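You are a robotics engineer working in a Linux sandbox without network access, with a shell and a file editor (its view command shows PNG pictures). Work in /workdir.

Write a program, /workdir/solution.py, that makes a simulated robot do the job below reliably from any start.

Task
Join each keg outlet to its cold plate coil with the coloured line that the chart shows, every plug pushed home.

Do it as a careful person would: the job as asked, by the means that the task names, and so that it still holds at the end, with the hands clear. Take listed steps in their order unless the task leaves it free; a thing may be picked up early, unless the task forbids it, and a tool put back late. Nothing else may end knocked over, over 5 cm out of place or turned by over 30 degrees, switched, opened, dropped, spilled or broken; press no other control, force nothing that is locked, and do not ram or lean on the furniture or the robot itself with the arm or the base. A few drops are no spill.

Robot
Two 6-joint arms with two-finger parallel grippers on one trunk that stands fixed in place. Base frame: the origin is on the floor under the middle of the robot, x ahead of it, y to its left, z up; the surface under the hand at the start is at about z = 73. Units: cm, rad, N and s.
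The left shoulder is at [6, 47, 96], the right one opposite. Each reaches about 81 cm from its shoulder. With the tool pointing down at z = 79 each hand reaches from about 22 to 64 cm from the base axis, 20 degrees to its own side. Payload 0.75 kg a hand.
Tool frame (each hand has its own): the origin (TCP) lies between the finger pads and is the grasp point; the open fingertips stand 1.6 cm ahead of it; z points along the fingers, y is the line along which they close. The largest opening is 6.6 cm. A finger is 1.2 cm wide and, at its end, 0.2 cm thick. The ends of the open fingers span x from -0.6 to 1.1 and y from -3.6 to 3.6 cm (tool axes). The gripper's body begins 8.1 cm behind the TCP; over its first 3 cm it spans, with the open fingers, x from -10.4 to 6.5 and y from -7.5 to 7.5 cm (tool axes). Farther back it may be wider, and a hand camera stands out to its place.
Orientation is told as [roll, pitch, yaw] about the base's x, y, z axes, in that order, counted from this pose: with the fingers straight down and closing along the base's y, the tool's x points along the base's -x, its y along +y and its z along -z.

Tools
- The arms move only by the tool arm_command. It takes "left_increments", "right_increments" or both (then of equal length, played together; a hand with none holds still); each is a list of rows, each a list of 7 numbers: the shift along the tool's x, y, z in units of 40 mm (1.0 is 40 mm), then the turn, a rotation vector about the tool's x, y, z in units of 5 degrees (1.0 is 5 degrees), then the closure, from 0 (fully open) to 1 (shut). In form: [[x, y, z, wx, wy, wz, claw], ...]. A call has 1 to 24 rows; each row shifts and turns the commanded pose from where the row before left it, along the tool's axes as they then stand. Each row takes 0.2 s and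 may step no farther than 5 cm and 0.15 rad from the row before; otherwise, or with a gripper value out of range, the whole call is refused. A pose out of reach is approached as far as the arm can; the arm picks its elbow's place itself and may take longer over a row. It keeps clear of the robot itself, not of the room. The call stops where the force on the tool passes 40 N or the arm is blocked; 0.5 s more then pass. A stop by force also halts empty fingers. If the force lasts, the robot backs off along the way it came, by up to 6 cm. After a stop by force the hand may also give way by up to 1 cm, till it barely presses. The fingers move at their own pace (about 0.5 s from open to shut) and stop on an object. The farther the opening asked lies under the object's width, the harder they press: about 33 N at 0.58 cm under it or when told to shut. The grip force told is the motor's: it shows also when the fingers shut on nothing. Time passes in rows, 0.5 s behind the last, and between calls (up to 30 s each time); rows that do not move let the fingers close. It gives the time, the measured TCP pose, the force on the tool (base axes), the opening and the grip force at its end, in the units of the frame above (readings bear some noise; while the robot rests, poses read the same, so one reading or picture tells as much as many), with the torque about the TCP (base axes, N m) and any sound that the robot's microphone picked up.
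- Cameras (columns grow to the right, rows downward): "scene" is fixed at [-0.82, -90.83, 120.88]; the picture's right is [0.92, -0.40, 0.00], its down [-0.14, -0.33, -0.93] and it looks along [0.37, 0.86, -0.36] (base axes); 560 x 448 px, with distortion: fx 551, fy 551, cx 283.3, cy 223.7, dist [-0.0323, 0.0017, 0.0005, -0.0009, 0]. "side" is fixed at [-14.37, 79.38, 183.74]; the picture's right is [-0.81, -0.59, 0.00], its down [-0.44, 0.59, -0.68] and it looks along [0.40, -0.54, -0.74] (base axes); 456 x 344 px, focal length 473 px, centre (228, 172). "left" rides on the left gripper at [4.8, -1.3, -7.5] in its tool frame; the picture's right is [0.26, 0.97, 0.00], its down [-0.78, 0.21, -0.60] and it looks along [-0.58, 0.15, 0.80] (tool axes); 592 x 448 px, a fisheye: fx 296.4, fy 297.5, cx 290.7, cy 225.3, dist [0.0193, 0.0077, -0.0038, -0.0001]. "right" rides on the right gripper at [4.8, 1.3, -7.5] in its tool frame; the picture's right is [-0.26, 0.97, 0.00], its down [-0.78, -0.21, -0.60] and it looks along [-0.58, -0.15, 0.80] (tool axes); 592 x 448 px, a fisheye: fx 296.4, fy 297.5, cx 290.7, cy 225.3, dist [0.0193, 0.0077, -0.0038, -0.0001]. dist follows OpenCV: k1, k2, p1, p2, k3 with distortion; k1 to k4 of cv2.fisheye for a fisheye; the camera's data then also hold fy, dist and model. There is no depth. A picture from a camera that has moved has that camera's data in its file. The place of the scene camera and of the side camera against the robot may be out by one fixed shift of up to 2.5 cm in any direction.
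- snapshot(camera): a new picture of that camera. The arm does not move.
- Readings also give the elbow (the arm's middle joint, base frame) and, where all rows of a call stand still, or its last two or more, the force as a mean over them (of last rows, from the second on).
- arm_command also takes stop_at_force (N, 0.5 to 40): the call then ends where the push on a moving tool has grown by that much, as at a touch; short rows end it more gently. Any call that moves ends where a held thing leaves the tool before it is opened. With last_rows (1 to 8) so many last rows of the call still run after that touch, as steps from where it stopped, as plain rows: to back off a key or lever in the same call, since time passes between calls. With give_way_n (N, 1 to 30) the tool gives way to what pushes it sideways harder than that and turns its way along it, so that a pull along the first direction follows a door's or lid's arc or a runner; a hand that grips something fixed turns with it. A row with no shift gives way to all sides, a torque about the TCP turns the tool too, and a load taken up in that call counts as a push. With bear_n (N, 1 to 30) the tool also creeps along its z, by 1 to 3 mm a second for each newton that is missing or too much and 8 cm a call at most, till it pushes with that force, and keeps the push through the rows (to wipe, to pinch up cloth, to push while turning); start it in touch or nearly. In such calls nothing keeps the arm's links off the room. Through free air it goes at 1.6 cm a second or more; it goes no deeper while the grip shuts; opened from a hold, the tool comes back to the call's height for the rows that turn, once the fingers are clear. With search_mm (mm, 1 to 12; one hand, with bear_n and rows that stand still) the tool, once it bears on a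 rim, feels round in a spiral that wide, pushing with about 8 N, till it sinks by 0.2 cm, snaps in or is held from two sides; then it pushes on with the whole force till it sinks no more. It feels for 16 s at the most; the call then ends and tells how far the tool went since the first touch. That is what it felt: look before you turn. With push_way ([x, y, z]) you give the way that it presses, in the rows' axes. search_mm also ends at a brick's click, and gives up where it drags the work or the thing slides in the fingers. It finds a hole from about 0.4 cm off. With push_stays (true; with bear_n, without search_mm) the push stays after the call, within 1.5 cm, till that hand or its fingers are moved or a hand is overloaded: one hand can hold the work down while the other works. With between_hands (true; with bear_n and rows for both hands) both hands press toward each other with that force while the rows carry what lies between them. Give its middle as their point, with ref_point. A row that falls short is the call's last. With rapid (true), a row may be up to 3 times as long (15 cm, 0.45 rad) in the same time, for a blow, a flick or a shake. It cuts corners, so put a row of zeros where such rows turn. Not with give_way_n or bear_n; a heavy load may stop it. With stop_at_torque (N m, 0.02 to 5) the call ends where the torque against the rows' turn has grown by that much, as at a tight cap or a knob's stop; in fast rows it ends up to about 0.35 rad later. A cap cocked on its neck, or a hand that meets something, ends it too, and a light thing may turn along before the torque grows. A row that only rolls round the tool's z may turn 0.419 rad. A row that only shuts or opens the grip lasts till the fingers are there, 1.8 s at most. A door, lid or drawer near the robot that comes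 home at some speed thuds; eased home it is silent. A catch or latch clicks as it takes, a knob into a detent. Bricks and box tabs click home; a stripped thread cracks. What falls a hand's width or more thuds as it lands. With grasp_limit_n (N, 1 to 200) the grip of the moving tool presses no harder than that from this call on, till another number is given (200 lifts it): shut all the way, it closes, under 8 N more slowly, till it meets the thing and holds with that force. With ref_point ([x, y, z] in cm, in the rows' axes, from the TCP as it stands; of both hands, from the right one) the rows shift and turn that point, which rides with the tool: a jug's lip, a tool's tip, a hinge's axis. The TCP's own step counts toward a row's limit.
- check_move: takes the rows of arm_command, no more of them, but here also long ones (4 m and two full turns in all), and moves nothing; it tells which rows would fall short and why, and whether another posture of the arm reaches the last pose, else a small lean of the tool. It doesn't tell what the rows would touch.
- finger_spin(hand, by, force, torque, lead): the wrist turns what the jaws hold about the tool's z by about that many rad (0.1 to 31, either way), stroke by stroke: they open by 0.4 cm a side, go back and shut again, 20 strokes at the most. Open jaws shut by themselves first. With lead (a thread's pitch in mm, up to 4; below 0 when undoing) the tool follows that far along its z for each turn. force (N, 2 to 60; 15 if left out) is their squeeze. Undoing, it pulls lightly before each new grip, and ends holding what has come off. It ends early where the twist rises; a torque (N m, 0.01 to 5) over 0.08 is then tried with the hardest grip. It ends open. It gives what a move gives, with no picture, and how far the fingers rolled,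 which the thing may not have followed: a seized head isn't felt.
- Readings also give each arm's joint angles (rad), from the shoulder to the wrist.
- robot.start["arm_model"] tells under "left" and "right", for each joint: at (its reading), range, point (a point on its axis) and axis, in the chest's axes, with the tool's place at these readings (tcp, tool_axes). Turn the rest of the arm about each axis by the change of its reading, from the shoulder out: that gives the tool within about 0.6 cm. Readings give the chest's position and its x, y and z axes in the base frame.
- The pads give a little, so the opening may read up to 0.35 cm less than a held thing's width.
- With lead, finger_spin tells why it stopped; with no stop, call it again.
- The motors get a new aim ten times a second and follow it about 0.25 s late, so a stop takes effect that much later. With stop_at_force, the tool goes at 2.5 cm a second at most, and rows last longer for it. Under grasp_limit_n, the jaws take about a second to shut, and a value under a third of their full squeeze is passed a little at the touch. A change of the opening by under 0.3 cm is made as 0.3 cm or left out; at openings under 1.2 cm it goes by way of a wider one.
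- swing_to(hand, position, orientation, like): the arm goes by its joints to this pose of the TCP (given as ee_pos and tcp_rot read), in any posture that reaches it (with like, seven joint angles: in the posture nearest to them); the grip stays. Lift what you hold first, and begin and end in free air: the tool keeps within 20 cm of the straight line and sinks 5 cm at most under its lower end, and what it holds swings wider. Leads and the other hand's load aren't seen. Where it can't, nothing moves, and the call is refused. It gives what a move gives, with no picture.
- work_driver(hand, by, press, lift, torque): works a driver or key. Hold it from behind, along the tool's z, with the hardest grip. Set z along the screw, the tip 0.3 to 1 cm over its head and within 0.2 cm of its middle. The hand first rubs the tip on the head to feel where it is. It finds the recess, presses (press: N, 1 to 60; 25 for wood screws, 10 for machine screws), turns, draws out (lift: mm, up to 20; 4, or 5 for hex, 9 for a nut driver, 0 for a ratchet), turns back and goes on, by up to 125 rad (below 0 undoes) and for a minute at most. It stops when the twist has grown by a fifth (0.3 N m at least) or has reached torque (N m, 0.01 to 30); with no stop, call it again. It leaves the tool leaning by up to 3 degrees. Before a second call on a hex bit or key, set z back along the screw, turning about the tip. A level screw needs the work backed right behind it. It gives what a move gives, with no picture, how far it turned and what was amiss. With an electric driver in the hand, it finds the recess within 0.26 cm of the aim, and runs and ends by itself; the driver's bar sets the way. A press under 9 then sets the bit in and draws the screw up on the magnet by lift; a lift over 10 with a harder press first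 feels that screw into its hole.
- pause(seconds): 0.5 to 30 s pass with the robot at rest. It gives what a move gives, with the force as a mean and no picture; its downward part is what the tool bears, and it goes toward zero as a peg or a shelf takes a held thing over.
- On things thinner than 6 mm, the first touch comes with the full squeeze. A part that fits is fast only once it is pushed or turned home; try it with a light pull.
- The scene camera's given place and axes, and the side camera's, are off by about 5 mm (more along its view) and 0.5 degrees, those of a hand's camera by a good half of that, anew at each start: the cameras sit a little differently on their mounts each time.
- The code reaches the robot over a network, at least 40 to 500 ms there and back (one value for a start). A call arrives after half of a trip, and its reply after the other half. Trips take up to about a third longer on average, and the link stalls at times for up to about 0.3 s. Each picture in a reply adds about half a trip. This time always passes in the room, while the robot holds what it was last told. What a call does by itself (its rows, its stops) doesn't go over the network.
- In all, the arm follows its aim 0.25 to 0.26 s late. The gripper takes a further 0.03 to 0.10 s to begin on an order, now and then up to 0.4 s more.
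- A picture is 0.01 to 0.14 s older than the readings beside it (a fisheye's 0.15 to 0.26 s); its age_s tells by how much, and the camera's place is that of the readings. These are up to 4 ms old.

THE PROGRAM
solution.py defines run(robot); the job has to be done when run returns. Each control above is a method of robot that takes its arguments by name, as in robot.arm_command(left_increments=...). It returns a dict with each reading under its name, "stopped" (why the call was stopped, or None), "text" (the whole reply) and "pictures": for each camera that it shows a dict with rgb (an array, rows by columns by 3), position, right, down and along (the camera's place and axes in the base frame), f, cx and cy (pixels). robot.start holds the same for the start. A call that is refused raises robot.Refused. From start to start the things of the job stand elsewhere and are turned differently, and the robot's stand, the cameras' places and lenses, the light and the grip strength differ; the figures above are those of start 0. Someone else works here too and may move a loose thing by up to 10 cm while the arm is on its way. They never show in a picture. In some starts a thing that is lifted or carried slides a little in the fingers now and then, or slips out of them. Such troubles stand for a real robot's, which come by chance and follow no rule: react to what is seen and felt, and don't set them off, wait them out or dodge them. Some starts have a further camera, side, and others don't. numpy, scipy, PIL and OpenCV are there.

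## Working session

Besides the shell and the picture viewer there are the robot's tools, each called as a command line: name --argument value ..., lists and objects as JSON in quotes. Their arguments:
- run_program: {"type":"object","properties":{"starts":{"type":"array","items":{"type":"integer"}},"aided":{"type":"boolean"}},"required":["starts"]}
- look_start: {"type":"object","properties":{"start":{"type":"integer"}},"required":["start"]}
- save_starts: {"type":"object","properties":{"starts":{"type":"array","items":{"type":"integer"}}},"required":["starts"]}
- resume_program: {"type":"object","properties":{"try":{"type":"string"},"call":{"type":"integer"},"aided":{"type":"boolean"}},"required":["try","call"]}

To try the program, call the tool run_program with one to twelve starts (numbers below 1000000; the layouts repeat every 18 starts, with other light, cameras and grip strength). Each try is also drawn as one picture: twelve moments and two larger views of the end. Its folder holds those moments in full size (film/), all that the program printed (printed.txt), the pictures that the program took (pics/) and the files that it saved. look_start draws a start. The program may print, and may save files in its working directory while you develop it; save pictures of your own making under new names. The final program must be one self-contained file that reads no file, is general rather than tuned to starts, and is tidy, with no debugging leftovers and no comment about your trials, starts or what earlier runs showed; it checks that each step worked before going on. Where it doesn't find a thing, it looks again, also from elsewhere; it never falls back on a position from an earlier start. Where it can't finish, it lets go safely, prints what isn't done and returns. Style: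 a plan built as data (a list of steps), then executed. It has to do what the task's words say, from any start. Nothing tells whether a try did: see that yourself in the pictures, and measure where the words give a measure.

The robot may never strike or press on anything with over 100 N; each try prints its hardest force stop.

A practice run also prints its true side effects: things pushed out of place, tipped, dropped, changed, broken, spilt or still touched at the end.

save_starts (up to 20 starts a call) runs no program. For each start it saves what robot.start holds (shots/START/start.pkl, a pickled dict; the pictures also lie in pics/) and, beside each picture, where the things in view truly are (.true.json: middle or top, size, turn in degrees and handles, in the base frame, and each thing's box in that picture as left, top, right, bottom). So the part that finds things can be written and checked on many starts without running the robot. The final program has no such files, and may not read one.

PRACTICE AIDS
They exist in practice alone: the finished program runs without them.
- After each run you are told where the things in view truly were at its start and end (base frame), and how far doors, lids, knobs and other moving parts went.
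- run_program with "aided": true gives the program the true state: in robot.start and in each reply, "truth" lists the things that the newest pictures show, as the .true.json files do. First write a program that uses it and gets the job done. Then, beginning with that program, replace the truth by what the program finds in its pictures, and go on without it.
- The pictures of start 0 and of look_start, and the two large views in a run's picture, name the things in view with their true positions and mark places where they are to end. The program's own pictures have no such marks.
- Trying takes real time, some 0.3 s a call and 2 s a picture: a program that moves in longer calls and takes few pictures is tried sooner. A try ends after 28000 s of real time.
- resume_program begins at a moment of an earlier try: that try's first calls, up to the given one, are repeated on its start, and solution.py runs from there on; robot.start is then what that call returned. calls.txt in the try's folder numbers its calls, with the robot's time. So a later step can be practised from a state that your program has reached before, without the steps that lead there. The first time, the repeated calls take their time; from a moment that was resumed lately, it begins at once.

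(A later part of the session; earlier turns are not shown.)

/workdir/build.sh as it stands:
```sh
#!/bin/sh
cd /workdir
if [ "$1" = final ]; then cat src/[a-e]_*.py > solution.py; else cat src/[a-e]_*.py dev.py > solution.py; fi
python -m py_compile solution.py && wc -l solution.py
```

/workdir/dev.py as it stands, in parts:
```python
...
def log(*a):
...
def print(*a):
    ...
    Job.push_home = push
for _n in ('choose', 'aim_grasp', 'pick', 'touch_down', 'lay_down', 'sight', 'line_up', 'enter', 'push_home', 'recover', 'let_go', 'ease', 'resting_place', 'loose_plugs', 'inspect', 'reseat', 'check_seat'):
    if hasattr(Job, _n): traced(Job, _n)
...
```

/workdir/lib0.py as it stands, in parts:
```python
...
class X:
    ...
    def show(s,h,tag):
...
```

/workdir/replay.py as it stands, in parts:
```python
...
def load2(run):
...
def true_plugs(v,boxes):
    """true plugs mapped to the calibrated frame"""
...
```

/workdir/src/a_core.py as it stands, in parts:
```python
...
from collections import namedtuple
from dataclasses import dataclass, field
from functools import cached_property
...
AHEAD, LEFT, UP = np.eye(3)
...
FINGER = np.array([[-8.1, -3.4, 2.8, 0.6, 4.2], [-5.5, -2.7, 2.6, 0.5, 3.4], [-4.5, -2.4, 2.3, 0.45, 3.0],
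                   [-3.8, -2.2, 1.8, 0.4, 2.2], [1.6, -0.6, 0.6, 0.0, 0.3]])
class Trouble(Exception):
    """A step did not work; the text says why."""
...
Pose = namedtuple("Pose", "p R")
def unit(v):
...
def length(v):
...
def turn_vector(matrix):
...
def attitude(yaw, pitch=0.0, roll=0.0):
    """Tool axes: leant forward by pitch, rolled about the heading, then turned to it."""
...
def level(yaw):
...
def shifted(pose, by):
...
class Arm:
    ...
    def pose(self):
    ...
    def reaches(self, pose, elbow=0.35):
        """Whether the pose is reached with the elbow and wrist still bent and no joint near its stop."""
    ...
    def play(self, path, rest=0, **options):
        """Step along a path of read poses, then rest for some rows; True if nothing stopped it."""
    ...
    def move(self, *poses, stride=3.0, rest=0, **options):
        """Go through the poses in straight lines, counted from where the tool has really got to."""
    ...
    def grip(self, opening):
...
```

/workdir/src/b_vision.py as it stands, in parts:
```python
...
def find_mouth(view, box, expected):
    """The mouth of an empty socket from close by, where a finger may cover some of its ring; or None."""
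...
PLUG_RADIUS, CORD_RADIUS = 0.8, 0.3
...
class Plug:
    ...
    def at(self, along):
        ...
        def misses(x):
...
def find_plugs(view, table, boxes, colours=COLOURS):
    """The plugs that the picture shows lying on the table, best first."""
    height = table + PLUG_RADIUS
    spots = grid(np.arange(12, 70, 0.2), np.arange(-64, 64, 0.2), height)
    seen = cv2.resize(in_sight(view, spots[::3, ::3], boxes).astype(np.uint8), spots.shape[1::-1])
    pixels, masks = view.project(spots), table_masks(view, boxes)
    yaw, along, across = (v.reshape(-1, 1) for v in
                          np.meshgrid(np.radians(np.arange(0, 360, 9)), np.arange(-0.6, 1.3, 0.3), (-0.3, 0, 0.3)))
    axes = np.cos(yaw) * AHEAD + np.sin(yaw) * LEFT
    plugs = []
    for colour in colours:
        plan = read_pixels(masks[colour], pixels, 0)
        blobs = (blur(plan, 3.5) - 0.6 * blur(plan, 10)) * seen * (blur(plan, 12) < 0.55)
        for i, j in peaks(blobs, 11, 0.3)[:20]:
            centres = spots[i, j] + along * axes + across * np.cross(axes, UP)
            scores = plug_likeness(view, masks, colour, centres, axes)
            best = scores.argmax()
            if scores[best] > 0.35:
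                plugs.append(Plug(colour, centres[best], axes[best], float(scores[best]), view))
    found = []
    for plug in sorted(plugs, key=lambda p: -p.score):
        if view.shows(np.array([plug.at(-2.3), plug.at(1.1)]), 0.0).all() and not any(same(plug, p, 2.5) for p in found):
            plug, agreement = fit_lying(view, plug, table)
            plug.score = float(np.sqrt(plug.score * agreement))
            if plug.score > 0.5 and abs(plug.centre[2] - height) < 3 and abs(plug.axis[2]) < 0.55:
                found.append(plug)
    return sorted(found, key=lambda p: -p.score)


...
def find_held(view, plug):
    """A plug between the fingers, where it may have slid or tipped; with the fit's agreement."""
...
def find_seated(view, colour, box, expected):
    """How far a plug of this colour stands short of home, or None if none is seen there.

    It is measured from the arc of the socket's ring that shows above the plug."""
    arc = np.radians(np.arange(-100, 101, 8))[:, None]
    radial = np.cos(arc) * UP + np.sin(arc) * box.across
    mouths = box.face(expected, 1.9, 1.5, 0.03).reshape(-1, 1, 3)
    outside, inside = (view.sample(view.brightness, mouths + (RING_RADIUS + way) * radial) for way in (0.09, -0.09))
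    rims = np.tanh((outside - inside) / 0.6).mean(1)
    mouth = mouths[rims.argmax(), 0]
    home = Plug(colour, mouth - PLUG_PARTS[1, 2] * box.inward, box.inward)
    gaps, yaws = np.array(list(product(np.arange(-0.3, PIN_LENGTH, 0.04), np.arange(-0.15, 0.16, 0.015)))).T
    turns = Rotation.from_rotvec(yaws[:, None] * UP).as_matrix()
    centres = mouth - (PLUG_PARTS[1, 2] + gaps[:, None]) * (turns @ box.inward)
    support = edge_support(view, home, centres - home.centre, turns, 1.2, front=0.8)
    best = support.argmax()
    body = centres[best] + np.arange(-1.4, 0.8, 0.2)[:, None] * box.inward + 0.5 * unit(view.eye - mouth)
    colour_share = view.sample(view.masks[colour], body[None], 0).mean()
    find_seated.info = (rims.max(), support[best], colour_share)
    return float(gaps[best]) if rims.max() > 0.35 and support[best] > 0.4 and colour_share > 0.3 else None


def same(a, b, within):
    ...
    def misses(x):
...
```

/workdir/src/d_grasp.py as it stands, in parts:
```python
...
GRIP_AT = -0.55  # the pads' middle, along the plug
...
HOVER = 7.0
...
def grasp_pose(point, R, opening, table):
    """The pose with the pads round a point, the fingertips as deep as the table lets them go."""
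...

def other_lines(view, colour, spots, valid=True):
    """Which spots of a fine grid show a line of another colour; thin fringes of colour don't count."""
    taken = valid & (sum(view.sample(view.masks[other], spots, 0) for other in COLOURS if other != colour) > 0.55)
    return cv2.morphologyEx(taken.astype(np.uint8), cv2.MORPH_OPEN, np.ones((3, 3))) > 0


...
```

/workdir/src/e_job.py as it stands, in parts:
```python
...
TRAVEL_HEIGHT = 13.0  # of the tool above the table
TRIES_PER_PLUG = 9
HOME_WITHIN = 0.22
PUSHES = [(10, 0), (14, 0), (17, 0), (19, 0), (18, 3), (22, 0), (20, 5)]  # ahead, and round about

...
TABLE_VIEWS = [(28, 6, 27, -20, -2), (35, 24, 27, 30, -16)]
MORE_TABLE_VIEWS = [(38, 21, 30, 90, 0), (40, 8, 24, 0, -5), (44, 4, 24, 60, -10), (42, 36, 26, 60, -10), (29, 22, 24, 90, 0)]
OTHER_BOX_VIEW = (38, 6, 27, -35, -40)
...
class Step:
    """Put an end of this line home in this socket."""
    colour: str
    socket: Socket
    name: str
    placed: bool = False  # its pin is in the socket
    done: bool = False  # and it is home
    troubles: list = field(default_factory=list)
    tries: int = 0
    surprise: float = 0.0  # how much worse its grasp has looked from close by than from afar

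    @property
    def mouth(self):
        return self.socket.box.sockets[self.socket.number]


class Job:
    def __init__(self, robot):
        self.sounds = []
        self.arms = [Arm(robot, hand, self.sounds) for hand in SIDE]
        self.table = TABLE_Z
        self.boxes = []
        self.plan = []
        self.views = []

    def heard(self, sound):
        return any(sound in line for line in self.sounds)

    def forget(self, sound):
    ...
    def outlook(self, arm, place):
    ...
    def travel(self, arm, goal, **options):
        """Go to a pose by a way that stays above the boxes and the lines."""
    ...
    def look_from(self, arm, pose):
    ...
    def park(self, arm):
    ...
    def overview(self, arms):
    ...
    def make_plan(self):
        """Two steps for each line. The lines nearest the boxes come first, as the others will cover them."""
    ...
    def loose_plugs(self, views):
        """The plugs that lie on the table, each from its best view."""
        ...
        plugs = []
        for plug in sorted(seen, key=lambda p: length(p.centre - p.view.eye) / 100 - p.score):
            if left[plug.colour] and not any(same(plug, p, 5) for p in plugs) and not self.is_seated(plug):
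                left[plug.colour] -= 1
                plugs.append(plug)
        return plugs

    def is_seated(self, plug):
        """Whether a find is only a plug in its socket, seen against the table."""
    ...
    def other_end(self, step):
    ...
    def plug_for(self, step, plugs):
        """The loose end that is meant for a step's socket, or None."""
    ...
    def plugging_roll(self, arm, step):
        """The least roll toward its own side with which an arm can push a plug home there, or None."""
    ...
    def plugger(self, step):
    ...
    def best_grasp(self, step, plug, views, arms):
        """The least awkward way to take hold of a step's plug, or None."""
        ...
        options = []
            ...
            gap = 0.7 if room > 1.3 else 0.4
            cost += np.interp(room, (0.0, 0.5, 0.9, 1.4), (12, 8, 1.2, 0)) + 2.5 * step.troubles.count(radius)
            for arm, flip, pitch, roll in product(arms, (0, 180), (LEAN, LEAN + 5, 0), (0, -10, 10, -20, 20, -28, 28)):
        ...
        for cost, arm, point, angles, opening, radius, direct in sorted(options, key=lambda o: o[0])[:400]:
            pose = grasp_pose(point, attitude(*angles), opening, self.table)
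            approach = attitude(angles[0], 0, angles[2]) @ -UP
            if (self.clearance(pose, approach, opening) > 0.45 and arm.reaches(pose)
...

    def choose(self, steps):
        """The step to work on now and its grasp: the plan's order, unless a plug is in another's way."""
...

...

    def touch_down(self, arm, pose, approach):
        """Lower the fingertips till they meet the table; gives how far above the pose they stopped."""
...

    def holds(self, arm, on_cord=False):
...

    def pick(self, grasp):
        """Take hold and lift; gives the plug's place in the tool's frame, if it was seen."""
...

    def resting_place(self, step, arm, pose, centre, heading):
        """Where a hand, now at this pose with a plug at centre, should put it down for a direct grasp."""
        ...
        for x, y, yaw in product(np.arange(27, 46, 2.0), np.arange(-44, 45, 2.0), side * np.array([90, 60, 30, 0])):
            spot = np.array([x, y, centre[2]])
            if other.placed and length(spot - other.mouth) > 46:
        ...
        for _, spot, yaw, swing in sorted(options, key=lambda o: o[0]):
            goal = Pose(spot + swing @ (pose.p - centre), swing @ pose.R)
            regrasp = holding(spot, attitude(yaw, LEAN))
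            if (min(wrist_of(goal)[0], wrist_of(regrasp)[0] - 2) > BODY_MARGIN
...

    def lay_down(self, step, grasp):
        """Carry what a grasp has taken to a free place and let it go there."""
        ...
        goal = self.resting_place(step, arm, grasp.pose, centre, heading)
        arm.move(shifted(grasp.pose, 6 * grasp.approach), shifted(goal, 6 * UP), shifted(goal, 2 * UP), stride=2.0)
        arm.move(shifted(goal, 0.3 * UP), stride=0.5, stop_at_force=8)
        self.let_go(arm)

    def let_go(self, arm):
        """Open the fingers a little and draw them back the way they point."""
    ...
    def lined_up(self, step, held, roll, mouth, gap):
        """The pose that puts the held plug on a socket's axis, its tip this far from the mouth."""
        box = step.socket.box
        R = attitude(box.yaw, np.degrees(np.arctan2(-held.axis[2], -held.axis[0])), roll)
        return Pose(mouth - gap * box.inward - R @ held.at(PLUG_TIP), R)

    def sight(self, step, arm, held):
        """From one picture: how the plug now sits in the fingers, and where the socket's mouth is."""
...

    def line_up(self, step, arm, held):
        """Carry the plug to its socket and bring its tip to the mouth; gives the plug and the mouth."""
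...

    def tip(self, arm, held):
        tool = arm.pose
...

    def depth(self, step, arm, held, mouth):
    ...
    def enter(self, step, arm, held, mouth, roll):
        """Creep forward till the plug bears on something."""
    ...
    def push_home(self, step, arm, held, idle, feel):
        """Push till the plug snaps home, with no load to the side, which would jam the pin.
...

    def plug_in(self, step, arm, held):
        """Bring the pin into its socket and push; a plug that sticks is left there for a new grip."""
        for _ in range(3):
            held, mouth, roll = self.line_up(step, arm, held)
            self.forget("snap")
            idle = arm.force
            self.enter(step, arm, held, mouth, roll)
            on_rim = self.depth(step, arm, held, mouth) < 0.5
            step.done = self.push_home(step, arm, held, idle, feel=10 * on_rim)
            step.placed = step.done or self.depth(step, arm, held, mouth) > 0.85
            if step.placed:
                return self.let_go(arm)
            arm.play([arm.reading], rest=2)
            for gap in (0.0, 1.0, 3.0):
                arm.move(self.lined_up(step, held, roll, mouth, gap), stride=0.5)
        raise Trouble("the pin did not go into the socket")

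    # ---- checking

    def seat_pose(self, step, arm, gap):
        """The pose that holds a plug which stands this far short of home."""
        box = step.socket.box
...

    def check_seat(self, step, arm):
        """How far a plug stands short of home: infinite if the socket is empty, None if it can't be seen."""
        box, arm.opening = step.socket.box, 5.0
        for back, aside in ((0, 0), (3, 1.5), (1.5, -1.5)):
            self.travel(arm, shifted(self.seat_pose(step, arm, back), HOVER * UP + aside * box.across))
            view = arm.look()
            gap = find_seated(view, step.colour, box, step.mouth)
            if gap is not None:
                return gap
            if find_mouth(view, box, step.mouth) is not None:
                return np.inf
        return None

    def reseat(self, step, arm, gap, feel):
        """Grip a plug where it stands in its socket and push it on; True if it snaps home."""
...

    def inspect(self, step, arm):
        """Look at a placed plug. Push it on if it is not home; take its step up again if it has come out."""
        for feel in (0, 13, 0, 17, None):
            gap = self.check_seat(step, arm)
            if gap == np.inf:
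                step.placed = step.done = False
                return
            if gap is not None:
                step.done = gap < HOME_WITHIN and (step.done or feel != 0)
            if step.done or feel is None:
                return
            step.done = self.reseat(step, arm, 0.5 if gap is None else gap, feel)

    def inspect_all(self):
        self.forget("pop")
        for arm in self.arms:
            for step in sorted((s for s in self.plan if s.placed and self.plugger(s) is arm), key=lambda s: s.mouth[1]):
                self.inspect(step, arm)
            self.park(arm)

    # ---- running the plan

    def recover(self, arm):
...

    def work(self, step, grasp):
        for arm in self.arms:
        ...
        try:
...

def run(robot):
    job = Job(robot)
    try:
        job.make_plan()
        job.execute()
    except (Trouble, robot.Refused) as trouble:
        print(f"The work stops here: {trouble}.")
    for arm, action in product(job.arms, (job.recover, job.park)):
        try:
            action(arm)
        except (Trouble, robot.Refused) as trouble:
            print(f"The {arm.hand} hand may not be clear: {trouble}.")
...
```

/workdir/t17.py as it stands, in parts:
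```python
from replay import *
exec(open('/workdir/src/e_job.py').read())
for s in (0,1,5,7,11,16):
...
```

```bash
cd /workdir && sed -i 's/rims.max() > 0.35 and support\[best\] > 0.4 and/rims.max() > 0.6 and support[best] > 0.55 and/' src/b_vision.py && cat > t18.py <<'EOF'
from replay import *
arms,V,boxes,table=load2('018_start5')
for v in V:
    if 459<=v.n<=500:
        T=[p for p in true_plugs(v,boxes) if p.colour=='blue' and p.centre[0]<45]
        out=[]
        for lift in (0,2,4,6):
            out+=[(lift,p.centre,p.axis,round(p.score,2)) for p in find_plugs(v,table+lift,boxes,['blue']) if p.centre[0]<48 and abs(p.centre[1])<15]
        print(v.n,v.ctx[-1],[(t.centre,t.axis) for t in T][:1],str(out).replace('array',''))
EOF
python t18.py
```

```text
461 choose [(array([38.49,  2.12, 78.93]), array([ 0.01, -0.77,  0.63]))] [(0, ([41.14,  1.68, 73.56]), ([ 0.5 , -0.86, -0.  ]), 0.6), (2, ([40.16,  1.94, 75.57]), ([ 0.52, -0.85, -0.  ]), 0.75), (4, ([39.24,  1.94, 77.61]), ([ 0.51, -0.86,  0.02]), 0.82), (6, ([38.19,  2.25, 79.55]), ([ 0.51, -0.86,  0.  ]), 0.81)]
463 choose [(array([38.49,  2.12, 78.93]), array([ 0.01, -0.77,  0.63]))] []
465 choose [(array([38.49,  2.12, 78.93]), array([ 0.01, -0.77,  0.63]))] [(0, ([41.47,  3.98, 73.56]), ([ 0.65, -0.76, -0.  ]), 0.7), (2, ([40.64,  3.05, 75.57]), ([ 0.67, -0.75, -0.  ]), 0.68), (4, ([39.41,  2.55, 77.56]), ([ 0.68, -0.73, -0.  ]), 0.62), (6, ([38.35,  1.89, 79.54]), ([ 0.66, -0.76,  0.  ]), 0.53)]
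467 choose [(array([38.49,  2.12, 78.93]), array([ 0.01, -0.77,  0.63]))] []
470 aim_grasp [(array([38.49,  2.12, 78.93]), array([ 0.01, -0.77,  0.63]))] [(6, ([38.55,  2.02, 79.19]), ([ 0.23, -0.81,  0.54]), 0.81)]
473 choose [(array([38.49,  2.12, 78.93]), array([ 0.01, -0.77,  0.63]))] [(0, ([41.21,  1.66, 73.57]), ([ 0.5 , -0.87,  0.  ]), 0.62), (2, ([40.21,  1.87, 75.58]), ([ 0.51, -0.86,  0.01]), 0.71), (4, ([39.26,  1.97, 77.61]), ([ 0.51, -0.86,  0.02]), 0.74), (6, ([38.15,  2.34, 79.55]), ([ 0.51, -0.86, -0.01]), 0.73)]
475 choose [(array([38.49,  2.12, 78.93]), array([ 0.01, -0.77,  0.63]))] []
477 choose [(array([38.49,  2.12, 78.93]), array([ 0.01, -0.77,  0.63]))] [(0, ([41.45,  3.98, 73.56]), ([ 0.65, -0.76, -0.  ]), 0.77), (2, ([40.52,  3.12, 75.57]), ([ 0.66, -0.75,  0.  ]), 0.72), (4, ([39.37,  2.57, 77.56]), ([ 0.67, -0.74, -0.  ]), 0.68), (6, ([38.31,  1.9 , 79.55]), ([ 0.66, -0.75, -0.  ]), 0.6)]
479 choose [(array([38.49,  2.12, 78.93]), array([ 0.01, -0.77,  0.63]))] []
482 aim_grasp [(array([38.49,  2.12, 78.93]), array([ 0.01, -0.77,  0.63]))] []
485 choose [(array([38.49,  2.12, 78.93]), array([ 0.01, -0.77,  0.63]))] [(0, ([41.34,  1.73, 73.57]), ([ 0.58, -0.81,  0.01]), 0.63), (2, ([40.14,  1.89, 75.57]), ([ 0.52, -0.86,  0.  ]), 0.7), (4, ([39.28,  1.82, 77.57]), ([ 0.52, -0.86,  0.  ]), 0.75), (6, ([38.1 ,  2.3 , 79.55]), ([ 0.51, -0.86,  0.  ]), 0.75)]
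487 choose [(array([38.49,  2.12, 78.93]), array([ 0.01, -0.77,  0.63]))] []
489 choose [(array([38.49,  2.12, 78.93]), array([ 0.01, -0.77,  0.63]))] [(0, ([41.52,  4.13, 73.56]), ([ 0.67, -0.74, -0.  ]), 0.57), (2, ([40.45,  3.39, 75.56]), ([ 0.68, -0.73, -0.  ]), 0.59), (4, ([39.42,  2.62, 77.56]), ([ 0.72, -0.69, -0.  ]), 0.54), (6, ([38.27,  1.91, 79.55]), ([ 0.75, -0.66, -0.  ]), 0.52)]
491 choose [(array([38.49,  2.12, 78.93]), array([ 0.01, -0.77,  0.63]))] []
494 aim_grasp [(array([38.49,  2.12, 78.93]), array([ 0.01, -0.77,  0.63]))] [(4, ([38.62,  1.78, 78.43]), ([ 0.27, -0.96, -0.08]), 0.6), (6, ([38.53,  1.99, 78.95]), ([ 0.24, -0.92,  0.31]), 0.6)]
497 choose [(array([38.49,  2.12, 78.93]), array([ 0.01, -0.77,  0.63]))] [(0, ([41.15,  1.58, 73.57]), ([ 0.49, -0.87,  0.  ]), 0.63), (2, ([40.13,  1.89, 75.57]), ([ 0.5 , -0.86,  0.  ]), 0.69), (4, ([39.21,  1.97, 77.61]), ([ 0.51, -0.86,  0.02]), 0.78), (6, ([38.16,  2.29, 79.55]), ([ 0.51, -0.86,  0.  ]), 0.78)]
499 choose [(array([38.49,  2.12, 78.93]), array([ 0.01, -0.77,  0.63]))] []
```

```bash
cd /workdir && cp -r src src_018 && python - <<'EOF'
p='src/b_vision.py'; s=open(p).read()
s=s.replace("abs(plug.axis[2]) < 0.55","abs(plug.axis[2]) < 0.7")
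open(p,'w').write(s)

p='src/e_job.py'; s=open(p).read()
def rep(a,b,new):
    global s
    i=s.index(a); j=s.index(b,i) if b else len(s)
    s=s[:i]+new+s[j:]
def sub(a,b):
    global s
    assert s.count(a)==1,(a,s.count(a))
    s=s.replace(a,b)

sub("TRIES_PER_PLUG = 9\nHOME_WITHIN = 0.22\n","TRIES_PER_PLUG = 12\nMISHAPS_AT_MOST = 12\nHOME_WITHIN = 0.22\n")
sub("(44, 4, 24, 60, -10), (42, 36, 26, 60, -10), (29, 22, 24, 90, 0)]","(42, 8, 22, 60, -10), (42, 36, 26, 60, -10),\n                    (29, 22, 24, 90, 0), (40, 28, 24, -80, 0)]")
sub("""        self.views = []

    def heard""","""        self.views = []
        self.phantoms = []  # finds that were not there on a closer look

    def heard""")
sub("""            if left[plug.colour] and not any(same(plug, p, 5) for p in plugs) and not self.is_seated(plug):
""","""            known = any(same(plug, p, 5) for p in plugs) or any(same(plug, p, 3) for p in self.phantoms)
            if left[plug.colour] and not known and not self.is_seated(plug):
""")
sub("""            pose = grasp_pose(point, attitude(*angles), opening, self.table)
""","""            pose = grasp_pose(point, attitude(*angles), opening, max(self.table, point[2] - 1.3))
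""")
rep("    def choose(self, steps):","    def touch_down(",'''    def look_for(self, step):
        """The loose plugs, from new pictures; more are taken while a step's own plug doesn't show."""
        self.views = self.overview(self.arms)
        plugs = self.loose_plugs(self.views)
        for place, arm in product(MORE_TABLE_VIEWS, self.arms):
            if self.plug_for(step, plugs) is None and arm.reaches(self.outlook(arm, place)):
                self.views.append(self.look_from(arm, self.outlook(arm, place)))
                self.park(arm)
                plugs = self.loose_plugs(self.views)
        return plugs

    def choose(self, steps):
        """The step to work on now and its grasp: the plan's order, unless a plug is hard to get at."""
        plugs = self.look_for(steps[0])
        colours = list(dict.fromkeys(step.colour for step in steps))
        best = (np.inf, steps[0], None)
        for step in steps:
            other = self.other_end(step)
            plug, other_plug = self.plug_for(step, plugs), self.plug_for(other, plugs)
            delay = step.surprise + 10 * colours.index(step.colour)
            if other_plug is not None and not other.placed:
                delay += 0.3 * max(0.0, length(other_plug.centre - step.mouth) - 44)
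            if delay < best[0] and (plug is not None or step is steps[0]):
                grasp = self.best_grasp(step, plug, self.views, self.arms)
                if grasp is None and plug is not None and step is steps[0]:
                    grasp = self.best_grasp(step, None, self.views, self.arms)
                if grasp and grasp.cost + delay < best[0]:
                    best = (grasp.cost + delay, step, grasp)
        return best[1:]

    # ---- picking up and laying down

    def near_find(self, view, plug):
        """A plug in a close picture, on the table or held up by other lines; or None."""
        finds = []
        for lift in (0, 2, 4, 6):
            finds += [p for p in find_plugs(view, self.table + lift, self.boxes, [plug.colour])
                      if same(p, plug, 14) and not self.is_seated(p)]
            if any(p.score > 0.75 for p in finds):
                break
        return max(finds, key=lambda p: p.score, default=None)

    def hover(self, grasp, height=HOVER):
        grasp.arm.opening = 4.5
        self.travel(grasp.arm, shifted(grasp.pose, height * grasp.approach))

    def look_closely(self, grasp):
        """A picture from above a grasp, and its plug as that shows it."""
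        for height in (HOVER, 2 * HOVER):
            self.hover(grasp, height)
            view = grasp.arm.look()
            plug = grasp.plug and self.near_find(view, grasp.plug)
            if plug or grasp.on_cord:
                return view, plug or (grasp.plug and replace(grasp.plug, view=view))
        self.phantoms.append(grasp.plug)
        raise Trouble("the plug is not where it was seen")

    def aim_grasp(self, step, grasp):
        """Hover over a grasp and settle it from close by, following the plug if it has been moved."""
        for look in range(4):
            view, plug = self.look_closely(grasp)
            former, grasp = grasp, self.best_grasp(step, plug, [view], [grasp.arm])
            if grasp is None or grasp.cost > former.cost + step.surprise + 6:
                step.surprise += 6
                raise Trouble("there is no room for the fingers")
            if length(grasp.pose.p - former.pose.p) < 2.5 and length(turn_vector(grasp.pose.R @ former.pose.R.T)) < 0.4:
                return grasp
            if look and (plug is None or same(plug, former.plug, 1.5)):
                self.hover(grasp)
                return grasp
        raise Trouble("the plug does not stay in one place")

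''')
sub("""            goal = Pose(spot + swing @ (pose.p - centre), swing @ pose.R)
            regrasp""","""            goal = grasp_pose(spot + swing @ (pose.p - centre), swing @ pose.R, 1.5, self.table)
            regrasp""")
sub("spot = np.array([x, y, centre[2]])","spot = np.array([x, y, self.table + PLUG_RADIUS])")
sub("""        arm.move(shifted(grasp.pose, 6 * grasp.approach), shifted(goal, 6 * UP), shifted(goal, 2 * UP), stride=2.0)
        arm.move(shifted(goal, 0.3 * UP), stride=0.5, stop_at_force=8)
        self.let_go(arm)
""","""        if length(arm.pose.p - grasp.pose.p) < 6:
            arm.move(shifted(grasp.pose, 6 * grasp.approach), shifted(goal, 6 * UP), stride=2.0)
        else:
            self.travel(arm, shifted(goal, 6 * UP))
        arm.move(shifted(goal, 3 * UP), stride=1.5)
        arm.move(shifted(goal, 0.3 * UP), stride=0.5, stop_at_force=8)
        self.let_go(arm)
        self.phantoms.clear()
""")
sub("""        R = attitude(box.yaw, np.degrees(np.arctan2(-held.axis[2], -held.axis[0])), roll)
""","""        R = attitude(box.yaw, lean_for(held), roll)
""")
rep("    def line_up(","    def tip(",'''    def line_up(self, step, arm, held, roll):
        """Carry the plug to its socket and bring its tip to the mouth; gives the plug and the mouth."""
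        mouth = step.mouth
        self.travel(arm, shifted(self.lined_up(step, held, roll, mouth, 5.5), 0.5 * UP))
        for gap in (3.6, 1.9):
            arm.move(self.lined_up(step, held, roll, mouth, gap), stride=1.0, rest=2)
            held, ring = self.sight(step, arm, held)
            mouth = mouth if ring is None else ring
            if not is_level(held):
                return held, None
        for gap in (1.0, 0.4):
            arm.move(self.lined_up(step, held, roll, mouth, gap), stride=0.5, rest=2)
        return held, mouth

''')
rep("    def plug_in(","    # ---- checking",'''    def plug_in(self, step, arm, held):
        """Bring the pin into its socket and push; False if the plug needs another grip to get in."""
        roll = self.plugging_roll(arm, step)
        for _ in range(3):
            held, mouth = self.line_up(step, arm, held, roll)
            if mouth is None:
                break
            self.forget("snap")
            idle = arm.force
            self.enter(step, arm, held, mouth, roll)
            on_rim = self.depth(step, arm, held, mouth) < 0.5
            step.done = self.push_home(step, arm, held, idle, feel=10 * on_rim)
            step.placed = step.done or self.depth(step, arm, held, mouth) > 0.85
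            if step.placed:
                return True
            arm.play([arm.reading], rest=2)
            for gap in (0.0, 1.0, 3.0):
                arm.move(self.lined_up(step, held, roll, mouth, gap), stride=0.5)
        return False

''')
rep("    def check_seat(","    def reseat(",'''    def check_seat(self, step, arm):
        """How far a plug stands short of home: infinite if the socket is empty, None if it can't be seen."""
        box, arm.opening, empty = step.socket.box, 5.0, 0
        for back, aside in ((0, 0), (3, 1.5), (1.5, -1.5)):
            self.travel(arm, shifted(self.seat_pose(step, arm, back), HOVER * UP + aside * box.across))
            view = arm.look()
            gap = find_seated(view, step.colour, box, step.mouth)
            if gap is not None:
                return gap
            empty += find_mouth(view, box, step.mouth) is not None
        return np.inf if empty > 1 else None

''')
rep("    def inspect(self","    # ---- running the plan",'''    def inspect(self, step, arm):
        """Look at a step's socket. Push its plug on if it is not home; take the step up again if it is out."""
        for feel in (0, 13, 0, 17, None):
            gap = self.check_seat(step, arm)
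            if gap is not None:
                step.placed = gap < np.inf
                step.done = gap < HOME_WITHIN and (step.done or feel != 0)
            if step.done or not step.placed or feel is None:
                return
            step.done = self.reseat(step, arm, 0.5 if gap is None else gap, feel)

    def inspect_all(self):
        self.forget("pop")
        for arm in self.arms:
            self.park(arm)
        for arm in self.arms:
            for step in sorted((s for s in self.plan if s.tries and self.plugger(s) is arm), key=lambda s: s.mouth[1]):
                self.inspect(step, arm)
            self.park(arm)
        self.inspected = True

''')
rep("    def work(self","def run(robot)",'''    def clear_hands(self):
        """Let go of everything and park the arms."""
        for arm, action in product(self.arms, (self.recover, self.park)):
            try:
                action(arm)
            except self.setbacks as trouble:
                print(f"The {arm.hand} hand may not be clear: {trouble}.")

    def work(self, step, grasp):
        """One go at a step: its plug ends in the socket or in a place where it is easier to take."""
        arm = grasp.arm
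        self.park(next(other for other in self.arms if other is not arm))
        grasp = self.aim_grasp(step, grasp)
        step.misses.append(grasp.on_cord)
        held = self.pick(grasp)
        step.misses.pop()
        if grasp.direct and is_firm(held) and self.plug_in(step, arm, held):
            self.let_go(arm)
            self.inspect(step, arm)
        else:
            self.lay_down(step, grasp)
        self.travel(arm, self.outlook(arm, TABLE_VIEWS[-1]))

    def open_steps(self):
        return [step for step in self.plan if not step.placed and step.tries < TRIES_PER_PLUG]

    def execute(self):
        """Work through the plan. All plugs are looked at again at the end, and when one is heard to pop."""
        mishaps = 0
        while (self.open_steps() or not self.inspected) and mishaps < MISHAPS_AT_MOST:
            step = None
            try:
                if self.heard("pop") or not self.open_steps():
                    self.inspect_all()
                    continue
                step, grasp = self.choose(self.open_steps())
                step.tries += 1
                self.inspected = False
                if grasp is None:
                    self.plan.sort(key=lambda s: s.colour == step.colour)
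                    raise Trouble("no way to take its plug was found")
                self.work(step, grasp)
            except self.setbacks as trouble:
                print(f"Trouble with {step.name if step else 'looking round'}: {trouble}.")
                mishaps += step is None
                self.clear_hands()


''')
rep("def run(robot)",None,'''def run(robot):
    job = Job(robot)
    try:
        job.make_plan()
        job.execute()
    except job.setbacks as trouble:
        print(f"The work stops here: {trouble}.")
    job.clear_hands()
    undone = [step.name for step in job.plan if not step.done] if job.plan else ["all of the lines"]
    print("Not done: " + "; ".join(undone) + "." if undone else "All ten plugs are home.")
''')
sub("""        self.sounds = []
""","""        self.setbacks = (Trouble, robot.Refused)
        self.sounds = []
""")
sub("""on a closer look
""","""on a closer look
        self.inspected = False
""")
sub("    troubles: list = field(default_factory=list)\n","    misses: list = field(default_factory=list)  # for each failed pick, whether it was by the cord\n")
sub("2.5 * step.troubles.count(radius)","2.5 * step.misses.count(radius == CORD_RADIUS)")
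open(p,'w').write(s)

p='src/d_grasp.py'; s=open(p).read()
sub("def other_lines(",'''def lean_for(held):
    """The hand's pitch at which a plug, given in the tool's frame, lies level."""
    return float(np.degrees(np.arctan2(-held.axis[2], -held.axis[0])))


def is_level(held):
    """Whether the pin can be brought level into a socket before the fingers meet the box."""
    return -52 < lean_for(held) < -3


def is_firm(held):
    """Whether the pads reach far enough round the plug that its cord won't swing it."""
    return is_level(held) and held.at(GRIP_AT)[2] < FINGER[-1, 0] - 0.32


def other_lines(''')
open(p,'w').write(s)
p='src/a_core.py'; s=open(p).read()
sub("from dataclasses import dataclass, field","from dataclasses import dataclass, field, replace")
open(p,'w').write(s)
EOF
grep -h "> [0-9]* pick ()" runs/017_*/log.txt runs/018_*/log.txt | sed 's/.*-> //' | python -c "
import sys,re,numpy as np
for l in sys.stdin:
    m=re.findall(r'\[(.*?)\]',l)
    if m:
        c,a=[np.array(x.split(),float) for x in m]; print(round((c-0.55*a)[2],2),end=' ')
"; sed -i "s/'loose_plugs', 'inspect'/'loose_plugs', 'near_find', 'inspect'/" dev.py; ./build.sh
```

```text
0.72 0.93 1.1 1.06 1.37 0.56 1.49 0.92 1.06 0.89 1.16 0.96 0.8 0.89 0.86 0.76 1.08 0.61 1.0 0.79 1.0 0.68 0.89 0.63 0.86 1.19 0.93 0.88 0.98 1.18 1.06 1.25 1.13 1.04 1.29 1.1 1.07 0.95 1.19 1.15 1.24 1.07 0.83 1.14 0.87 1.02 1.04 1.0 1.12 0.94 0.98 1.02 1.05 1.34 0.87 1.17 1.14 1.46 0.92 1633 solution.py
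```

```bash
cd /workdir && cat > t19.py <<'EOF'
import sys,re,glob,numpy as np
for run in sorted(sum((glob.glob(f'/workdir/runs/{a}') for a in sys.argv[1:]),[])):
    out=[];p=None;td=None
    for l in open(run+'/log.txt'):
        m=re.match(r'> (\d+) touch_down .*-> (\S+)',l)
        if m: td=float(m.group(2))
        m=re.match(r'> (\d+) (pick|sight) .*?-> \(?\w+\[(.*?)\] ax\[(.*?)\]',l)
        if m:
            c,a=[np.array(x.split(),float) for x in m.group(3,4)]; z=round((c-0.55*a)[2],2)
            if m.group(2)=='pick': p=z
            elif p is not None: out.append(f'{td}/{p}/{z}'); p=None
    print(run[-10:],' '.join(out))
EOF
python t19.py '017_*' '018_*'
```

```text
017_start0 -0.1/0.93/0.85 -0.03/1.1/0.94 0.02/1.06/1.0 0.39/1.37/1.44 0.73/1.49/1.62 -0.14/0.92/0.8 -0.06/1.06/0.92 -0.12/0.89/0.93 -0.06/0.96/0.92 -0.16/0.8/0.8 -0.05/0.89/0.99
017_start3 -0.01/0.86/0.87 -0.18/0.76/0.81 -0.0/1.08/0.87 -0.2/1.0/0.79 -0.16/0.79/0.73 -0.05/1.0/0.93 -0.17/0.68/0.72 -0.04/0.89/0.83 -0.18/0.63/0.67 -0.07/0.86/0.81
017_start7 0.18/1.19/0.99 0.09/0.93/1.03 0.1/0.88/0.86 0.13/0.98/0.88 0.16/1.18/1.03 0.05/1.06/0.99 0.1/1.25/1.03 0.01/1.04/0.89 0.06/1.29/1.31 0.13/1.1/0.97
018_start3 0.28/1.07/1.03 0.07/0.95/0.97 0.19/1.19/1.04 0.09/1.15/1.0 0.32/1.24/1.21 0.21/1.07/0.99 0.03/0.83/0.93 0.19/1.14/1.02 0.06/0.87/0.83 0.17/1.02/0.88
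018_start5 -0.03/1.04/0.96 0.04/1.0/0.7 0.18/1.12/0.95 0.25/0.94/0.88 0.09/0.98/0.89 0.19/1.05/0.92 0.71/1.34/1.52 0.05/1.17/0.9 0.23/1.14/1.13 0.13/0.92/0.84
```

```bash
cd /workdir && python - <<'EOF'
p='src/e_job.py'; s=open(p).read()
def rep(a,b,new):
    global s
    i=s.index(a); j=s.index(b,i) if b else len(s)
    s=s[:i]+new+s[j:]
def sub(a,b):
    global s
    assert s.count(a)==1,(a,s.count(a))
    s=s.replace(a,b)
rep("    def sight(self","    def line_up(","")
rep("    def pick(self","    def resting_place(",'''    def sight(self, arm, held):
        """A new picture, and how the plug now sits in the fingers; held plugs are given in the tool's frame."""
        view = arm.look()
        tool = view.tool
        plug, agreement = find_held(view, Plug(held.colour, tool.p + tool.R @ held.centre, tool.R @ held.axis))
        if not self.holds(arm) or agreement < 0.35:
            raise Trouble("the plug is not seen in the fingers")
        return view, Plug(held.colour, (plug.centre - tool.p) @ tool.R, plug.axis @ tool.R)

    def pick(self, grasp):
        """Take hold and lift; after a direct grasp, gives the held plug."""
        arm, plug = grasp.arm, grasp.plug
        arm.opening = grasp.opening
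        if self.touch_down(arm, grasp.pose, grasp.approach) > 0.8:
            raise Trouble("something lies under the fingers")
        arm.grip(0.0)
        if not self.holds(arm, grasp.on_cord):
            raise Trouble(f"the fingers closed to {arm.width:.1f} cm")
        tool = arm.pose
        arm.move(shifted(grasp.pose, 4 * grasp.approach), stride=1.5, rest=2)
        if not self.holds(arm, grasp.on_cord):
            raise Trouble("it slipped from the fingers")
        if grasp.direct:
            centre, axis = (plug.centre - tool.p) @ tool.R, plug.axis @ tool.R
            return self.sight(arm, Plug(plug.colour, centre * [1, 0, 1], unit(axis * [1, 0, 1])))[1]
        return None

''')
sub("""            held, ring = self.sight(step, arm, held)
""","""            view, held = self.sight(arm, held)
            ring = find_mouth(view, step.socket.box, step.mouth)
""")
open(p,'w').write(s)
p='src/d_grasp.py'; s=open(p).read()
sub("FINGER[-1, 0] - 0.32","FINGER[-1, 0] - 0.27")
open(p,'w').write(s)
EOF
sed -i "s/'pick', 'touch_down'/'pick', 'plug_in', 'touch_down'/" dev.py; ./build.sh; grep -n "step.troubles\|troubles" src/*.py
```

```text
1633 solution.py
```

run_program --starts '[1,2,4,5,6,8]' --aided true

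```text
start 1: the program ran to its end; ended at 93 s after 52 calls; force stops 0; side effects: none; picture: runs/019_start1/film.png
truly, at the start (base frame, cm): green beer line middle [33.6, 7.1, 73.4]; green line plug middle [32.7, 37.5, 73.8], turned 2.0 degrees; green line plug middle [34.4, -23.3, 73.8], turned -179.0 degrees; orange beer line middle [26.2, 3.8, 73.4]; orange line plug middle [26.3, 34.2, 73.8], turned 180.0 degrees; orange line plug middle [26.1, -26.6, 73.8], turned 0.0 degrees; black beer line middle [51.4, -14.8, 73.4]; black line plug middle [49.7, 15.5, 73.8], turned 3.0 degrees; black line plug middle [53.2, -45.2, 73.8], turned -177.0 degrees; yellow beer line middle [29.3, -8.3, 73.4]; yellow line plug middle [30.5, 22.1, 73.8], turned -178.0 degrees; yellow line plug middle [26.8, -38.5, 73.8], turned -3.0 degrees; blue beer line middle [42.5, -5.2, 73.4]; blue line plug middle [37.1, 24.7, 73.8], turned -169.0 degrees; blue line plug middle [48.0, -35.1, 73.8], turned -170.0 degrees
truly, at the end (base frame, cm): green beer line middle [33.6, 7.1, 73.4]; green line plug middle [32.7, 37.5, 73.8], turned 2.0 degrees; green line plug middle [34.4, -23.3, 73.8], turned -179.0 degrees; orange beer line middle [26.2, 3.8, 73.4]; orange line plug middle [26.3, 34.2, 73.8], turned 180.0 degrees; orange line plug middle [26.1, -26.6, 73.8], turned 0.0 degrees; black beer line middle [51.4, -14.8, 73.4]; black line plug middle [49.7, 15.5, 73.8], turned 3.0 degrees; black line plug middle [53.2, -45.2, 73.8], turned -177.0 degrees; yellow beer line middle [29.3, -8.3, 73.4]; yellow line plug middle [30.5, 22.1, 73.8], turned -178.0 degrees; yellow line plug middle [26.8, -38.5, 73.8], turned -3.0 degrees; blue beer line middle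 [42.5, -5.2, 73.4]; blue line plug middle [37.1, 24.7, 73.8], turned -169.0 degrees; blue line plug middle [48.0, -35.1, 73.8], turned -170.0 degrees
50 The work stops here: the chart could not be read.
52 Not done: all of the lines.
done 0 tries [] cpu 11

start 2: the program ran to its end; ended at 2806 s after 1410 calls; force stops 3, the hardest at 49 N; side effects: none; picture: runs/019_start2/film.png
truly, at the start (base frame, cm): green beer line middle [46.6, -20.6, 73.4]; green line plug middle [50.1, 9.4, 73.8], turned 0.0 degrees; green line plug middle [41.7, -50.5, 73.8], turned 174.0 degrees; orange beer line middle [25.4, -6.5, 73.4]; orange line plug middle [26.2, 24.0, 73.8], turned 178.0 degrees; orange line plug middle [24.7, -36.8, 73.8], turned -1.0 degrees; black beer line middle [45.6, -17.9, 73.7]; black line plug middle [43.8, 12.4, 73.8], turned -178.0 degrees; black line plug middle [49.4, -48.1, 73.9], turned 5.0 degrees; yellow beer line middle [30.1, -4.6, 73.4]; yellow line plug middle [30.8, 25.8, 73.8], turned 178.0 degrees; yellow line plug middle [29.4, -35.0, 73.8], turned -1.0 degrees; blue beer line middle [36.7, -13.0, 73.4]; blue line plug middle [37.6, 17.4, 73.8], turned 179.0 degrees; blue line plug middle [35.9, -43.3, 73.8], turned 178.0 degrees
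truly, at the end (base frame, cm): green beer line middle [39.1, -3.8, 75.6]; green line plug middle [52.4, 14.5, 77.5], turned -90.0 degrees; green line plug middle [52.4, -19.5, 77.5], turned 102.0 degrees; orange beer line middle [37.4, -3.8, 76.5]; orange line plug middle [52.4, 9.5, 77.5], turned -89.0 degrees; orange line plug middle [52.4, -14.5, 77.5], turned -91.0 degrees; black beer line middle [38.8, -12.6, 75.3]; black line plug middle [52.4, 4.5, 77.5], turned 93.0 degrees; black line plug middle [52.4, -29.5, 77.5], turned 86.0 degrees; yellow beer line middle [26.6, -0.6, 70.9]; yellow line plug middle [52.2, -0.5, 77.5], turned -86.0 degrees; yellow line plug middle [13.2, -0.8, 50.3], turned 165.0 degrees; blue beer line middle [37.9, -20.2, 75.1]; blue line plug middle [52.4, -5.5, 77.5], turned 88.0 degrees; blue line plug middle [52.4, -34.5, 77.5], turned 104.0 degrees
438 Trouble with the yellow line in coil 3 from the left: the plug is not where it was seen.
893 Trouble with the yellow line in coil 3 from the left: the fingers closed to 0.2 cm.
1131 Trouble with the yellow line in coil 3 from the left: the left arm was held up on its way.
1188 Trouble with the yellow line in coil 3 from the left: the fingers closed to 0.0 cm.
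1249 Trouble with the yellow line in coil 3 from the left: the fingers closed to 0.0 cm.
1313 Trouble with the yellow line in coil 3 from the left: the fingers closed to 0.0 cm.
1374 Trouble with the yellow line in coil 3 from the left: the fingers closed to 0.0 cm.
1410 Not done: the yellow line in coil 3 from the left.
done 9 tries [2, 1, 2, 1, 2, 1, 3, 12, 1, 1] cpu 164

start 4: the program ran to its end; ended at 1032 s after 532 calls; force stops 0; side effects: none; picture: runs/019_start4/film.png
truly, at the start (base frame, cm): green beer line middle [34.9, -7.6, 73.4]; green line plug middle [35.2, 22.8, 73.8], turned -120.0 degrees; green line plug middle [35.2, -38.0, 73.8], turned 180.0 degrees; orange beer line middle [32.4, 2.0, 73.6]; orange line plug middle [38.0, 31.9, 73.9], turned -31.0 degrees; orange line plug middle [26.6, -27.9, 73.8], turned 170.0 degrees; black beer line middle [47.5, -1.6, 73.4]; black line plug middle [48.8, 28.8, 73.8], turned -3.0 degrees; black line plug middle [46.1, -32.0, 73.8], turned 177.0 degrees; yellow beer line middle [28.9, 0.0, 73.4]; yellow line plug middle [28.3, 30.3, 73.8], turned 155.0 degrees; yellow line plug middle [31.0, -30.4, 73.8], turned 1.0 degrees; blue beer line middle [41.1, -4.0, 73.4]; blue line plug middle [40.4, 26.4, 73.8], turned -178.0 degrees; blue line plug middle [41.8, -34.4, 73.8], turned -179.0 degrees
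truly, at the end (base frame, cm): green beer line middle [38.7, 1.8, 75.3]; green line plug middle [52.4, 19.5, 77.5], turned -89.0 degrees; green line plug middle [52.4, -14.5, 77.5], turned -91.0 degrees; orange beer line middle [37.4, 3.2, 75.6]; orange line plug middle [52.4, 14.5, 77.5], turned 90.0 degrees; orange line plug middle [52.4, -9.5, 77.5], turned 87.0 degrees; black beer line middle [38.8, -8.0, 75.0]; black line plug middle [52.4, 9.5, 77.5], turned 87.0 degrees; black line plug middle [52.4, -24.5, 77.5], turned -93.0 degrees; yellow beer line middle [37.3, -7.5, 75.6]; yellow line plug middle [52.4, 4.5, 77.5], turned -89.0 degrees; yellow line plug middle [52.4, -19.5, 77.5], turned -93.0 degrees; blue beer line middle [38.1, -13.8, 75.4]; blue line plug middle [52.4, -0.5, 77.5], turned -91.0 degrees; blue line plug middle [52.4, -29.5, 77.5], turned -90.0 degrees
532 All ten plugs are home.
done 10 tries [1, 2, 1, 1, 1, 1, 1, 1, 1, 1] cpu 37

start 5: the program ran to its end; ended at 1267 s after 743 calls; force stops 0; side effects: none; picture: runs/019_start5/film.png
truly, at the start (base frame, cm): green beer line middle [35.7, -7.2, 73.4]; green line plug middle [35.8, 23.2, 73.8], turned 0.0 degrees; green line plug middle [35.6, -37.6, 73.8], turned 180.0 degrees; orange beer line middle [24.6, -3.9, 73.4]; orange line plug middle [25.3, 26.5, 73.8], turned 178.0 degrees; orange line plug middle [23.9, -34.2, 73.8], turned -1.0 degrees; black beer line middle [47.9, -1.8, 73.6]; black line plug middle [49.4, 28.3, 73.8], turned 0.0 degrees; black line plug middle [51.6, -31.1, 73.8], turned -160.0 degrees; yellow beer line middle [28.7, 6.9, 73.4]; yellow line plug middle [29.5, 37.3, 73.8], turned 178.0 degrees; yellow line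 plug middle [28.0, -23.5, 73.8], turned -1.0 degrees; blue beer line middle [47.2, -9.9, 73.8]; blue line plug middle [51.9, 20.0, 73.8], turned 167.0 degrees; blue line plug middle [47.9, -40.0, 73.8], turned 8.0 degrees
truly, at the end (base frame, cm): green beer line middle [39.1, 1.3, 75.2]; green line plug middle [52.4, 19.5, 77.5], turned -88.0 degrees; green line plug middle [52.4, -14.5, 77.5], turned -102.0 degrees; orange beer line middle [37.3, 2.4, 75.2]; orange line plug middle [52.4, 14.5, 77.5], turned -85.0 degrees; orange line plug middle [52.4, -9.5, 77.5], turned -94.0 degrees; black beer line middle [39.5, -9.4, 75.0]; black line plug middle [52.3, 9.5, 77.5], turned -85.0 degrees; black line plug middle [52.4, -24.5, 77.5], turned -93.0 degrees; yellow beer line middle [37.3, -7.8, 75.3]; yellow line plug middle [52.4, 4.5, 77.5], turned -90.0 degrees; yellow line plug middle [52.4, -19.5, 77.5], turned -89.0 degrees; blue beer line middle [38.4, -16.1, 75.3]; blue line plug middle [52.4, -0.5, 77.5], turned -85.0 degrees; blue line plug middle [52.4, -29.5, 77.5], turned 91.0 degrees
158 Trouble with the blue line in keg outlet 5 from the left: something lies under the fingers.
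176 Trouble with the blue line in keg outlet 5 from the left: the plug is not where it was seen.
743 All ten plugs are home.
done 10 tries [5, 1, 2, 2, 1, 1, 1, 1, 1, 2] cpu 74

start 6: the program ran to its end; ended at 1140 s after 694 calls; force stops 0; side effects: none; picture: runs/019_start6/film.png
truly, at the start (base frame, cm): green beer line middle [32.4, 0.1, 73.4]; green line plug middle [30.8, 30.4, 73.8], turned 8.0 degrees; green line plug middle [37.0, -29.8, 73.8], turned -170.0 degrees; orange beer line middle [31.5, -19.8, 73.4]; orange line plug middle [25.2, 9.9, 73.8], turned 178.0 degrees; orange line plug middle [38.1, -49.5, 73.8], turned 10.0 degrees; black beer line middle [49.5, -18.8, 73.4]; black line plug middle [47.8, 11.6, 73.8], turned 3.0 degrees; black line plug middle [51.2, -49.1, 73.8], turned -177.0 degrees; yellow beer line middle [32.8, -8.0, 73.6]; yellow line plug middle [35.5, 22.1, 73.8], turned -178.0 degrees; yellow line plug middle [30.4, -38.1, 73.8], turned 0.0 degrees; blue beer line middle [41.7, -7.5, 73.4]; blue line plug middle [41.8, 22.9, 73.8], turned -180.0 degrees; blue line plug middle [41.7, -37.9, 73.8], turned 180.0 degrees
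truly, at the end (base frame, cm): green beer line middle [38.9, -4.2, 75.3]; green line plug middle [52.4, 14.5, 77.5], turned -83.0 degrees; green line plug middle [52.4, -19.5, 77.5], turned -92.0 degrees; orange beer line middle [38.1, -6.0, 75.6]; orange line plug middle [52.4, 9.5, 77.5], turned -89.0 degrees; orange line plug middle [52.4, -14.5, 77.5], turned 94.0 degrees; black beer line middle [38.8, -12.9, 75.0]; black line plug middle [52.4, 4.5, 77.5], turned -89.0 degrees; black line plug middle [52.4, -29.5, 77.5], turned -103.0 degrees; yellow beer line middle [38.1, -10.4, 75.8]; yellow line plug middle [52.4, -0.5, 77.5], turned -90.0 degrees; yellow line plug middle [52.4, -24.5, 77.5], turned -91.0 degrees; blue beer line middle [38.0, -20.7, 75.3]; blue line plug middle [52.4, -5.5, 77.5], turned -87.0 degrees; blue line plug middle [52.4, -34.5, 77.5], turned -92.0 degrees
319 Trouble with the green line in keg outlet 1 from the left: it slipped from the fingers.
694 All ten plugs are home.
done 10 tries [2, 1, 2, 1, 2, 2, 2, 1, 1, 1] cpu 49

start 8: the program ran to its end; ended at 1200 s after 627 calls; force stops 0; side effects: none; picture: runs/019_start8/film.png
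truly, at the start (base frame, cm): green beer line middle [32.1, 4.7, 73.4]; green line plug middle [30.0, 34.8, 73.8], turned -169.0 degrees; green line plug middle [32.9, -25.4, 73.8], turned -172.0 degrees; orange beer line middle [23.4, -6.8, 73.4]; orange line plug middle [24.0, 23.6, 73.8], turned 175.0 degrees; orange line plug middle [23.1, -37.2, 73.8], turned 0.0 degrees; black beer line middle [48.6, -9.4, 73.4]; black line plug middle [47.9, 21.0, 73.8], turned 1.0 degrees; black line plug middle [49.4, -39.8, 73.8], turned -179.0 degrees; yellow beer line middle [36.3, -14.4, 73.5]; yellow line plug middle [25.6, 13.2, 73.8], turned -132.0 degrees; yellow line plug middle [37.5, -44.2, 73.8], turned -8.0 degrees; blue beer line middle [43.8, 5.3, 73.4]; blue line plug middle [41.4, 35.6, 73.8], turned -175.0 degrees; blue line plug middle [46.2, -25.0, 73.8], turned -176.0 degrees
truly, at the end (base frame, cm): green beer line middle [38.7, 2.3, 75.4]; green line plug middle [52.4, 19.5, 77.5], turned 86.0 degrees; green line plug middle [52.4, -14.5, 77.5], turned -93.0 degrees; orange beer line middle [37.4, 2.0, 75.4]; orange line plug middle [52.4, 14.5, 77.5], turned -88.0 degrees; orange line plug middle [52.4, -9.5, 77.5], turned -92.0 degrees; black beer line middle [38.8, -8.7, 75.5]; black line plug middle [52.4, 9.5, 77.5], turned -88.0 degrees; black line plug middle [52.4, -24.5, 77.5], turned -94.0 degrees; yellow beer line middle [37.3, -7.6, 75.4]; yellow line plug middle [52.4, 4.5, 77.5], turned -89.0 degrees; yellow line plug middle [52.4, -19.5, 77.5], turned -91.0 degrees; blue beer line middle [38.5, -13.4, 75.4]; blue line plug middle [52.4, -0.5, 77.5], turned -92.0 degrees; blue line plug middle [52.4, -29.5, 77.5], turned -90.0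 degrees
127 Trouble with the blue line in keg outlet 5 from the left: there is no room for the fingers.
303 Trouble with the yellow line in keg outlet 4 from the left: it slipped from the fingers.
627 All ten plugs are home.
done 10 tries [1, 1, 2, 2, 2, 1, 1, 1, 2, 2] cpu 43
```

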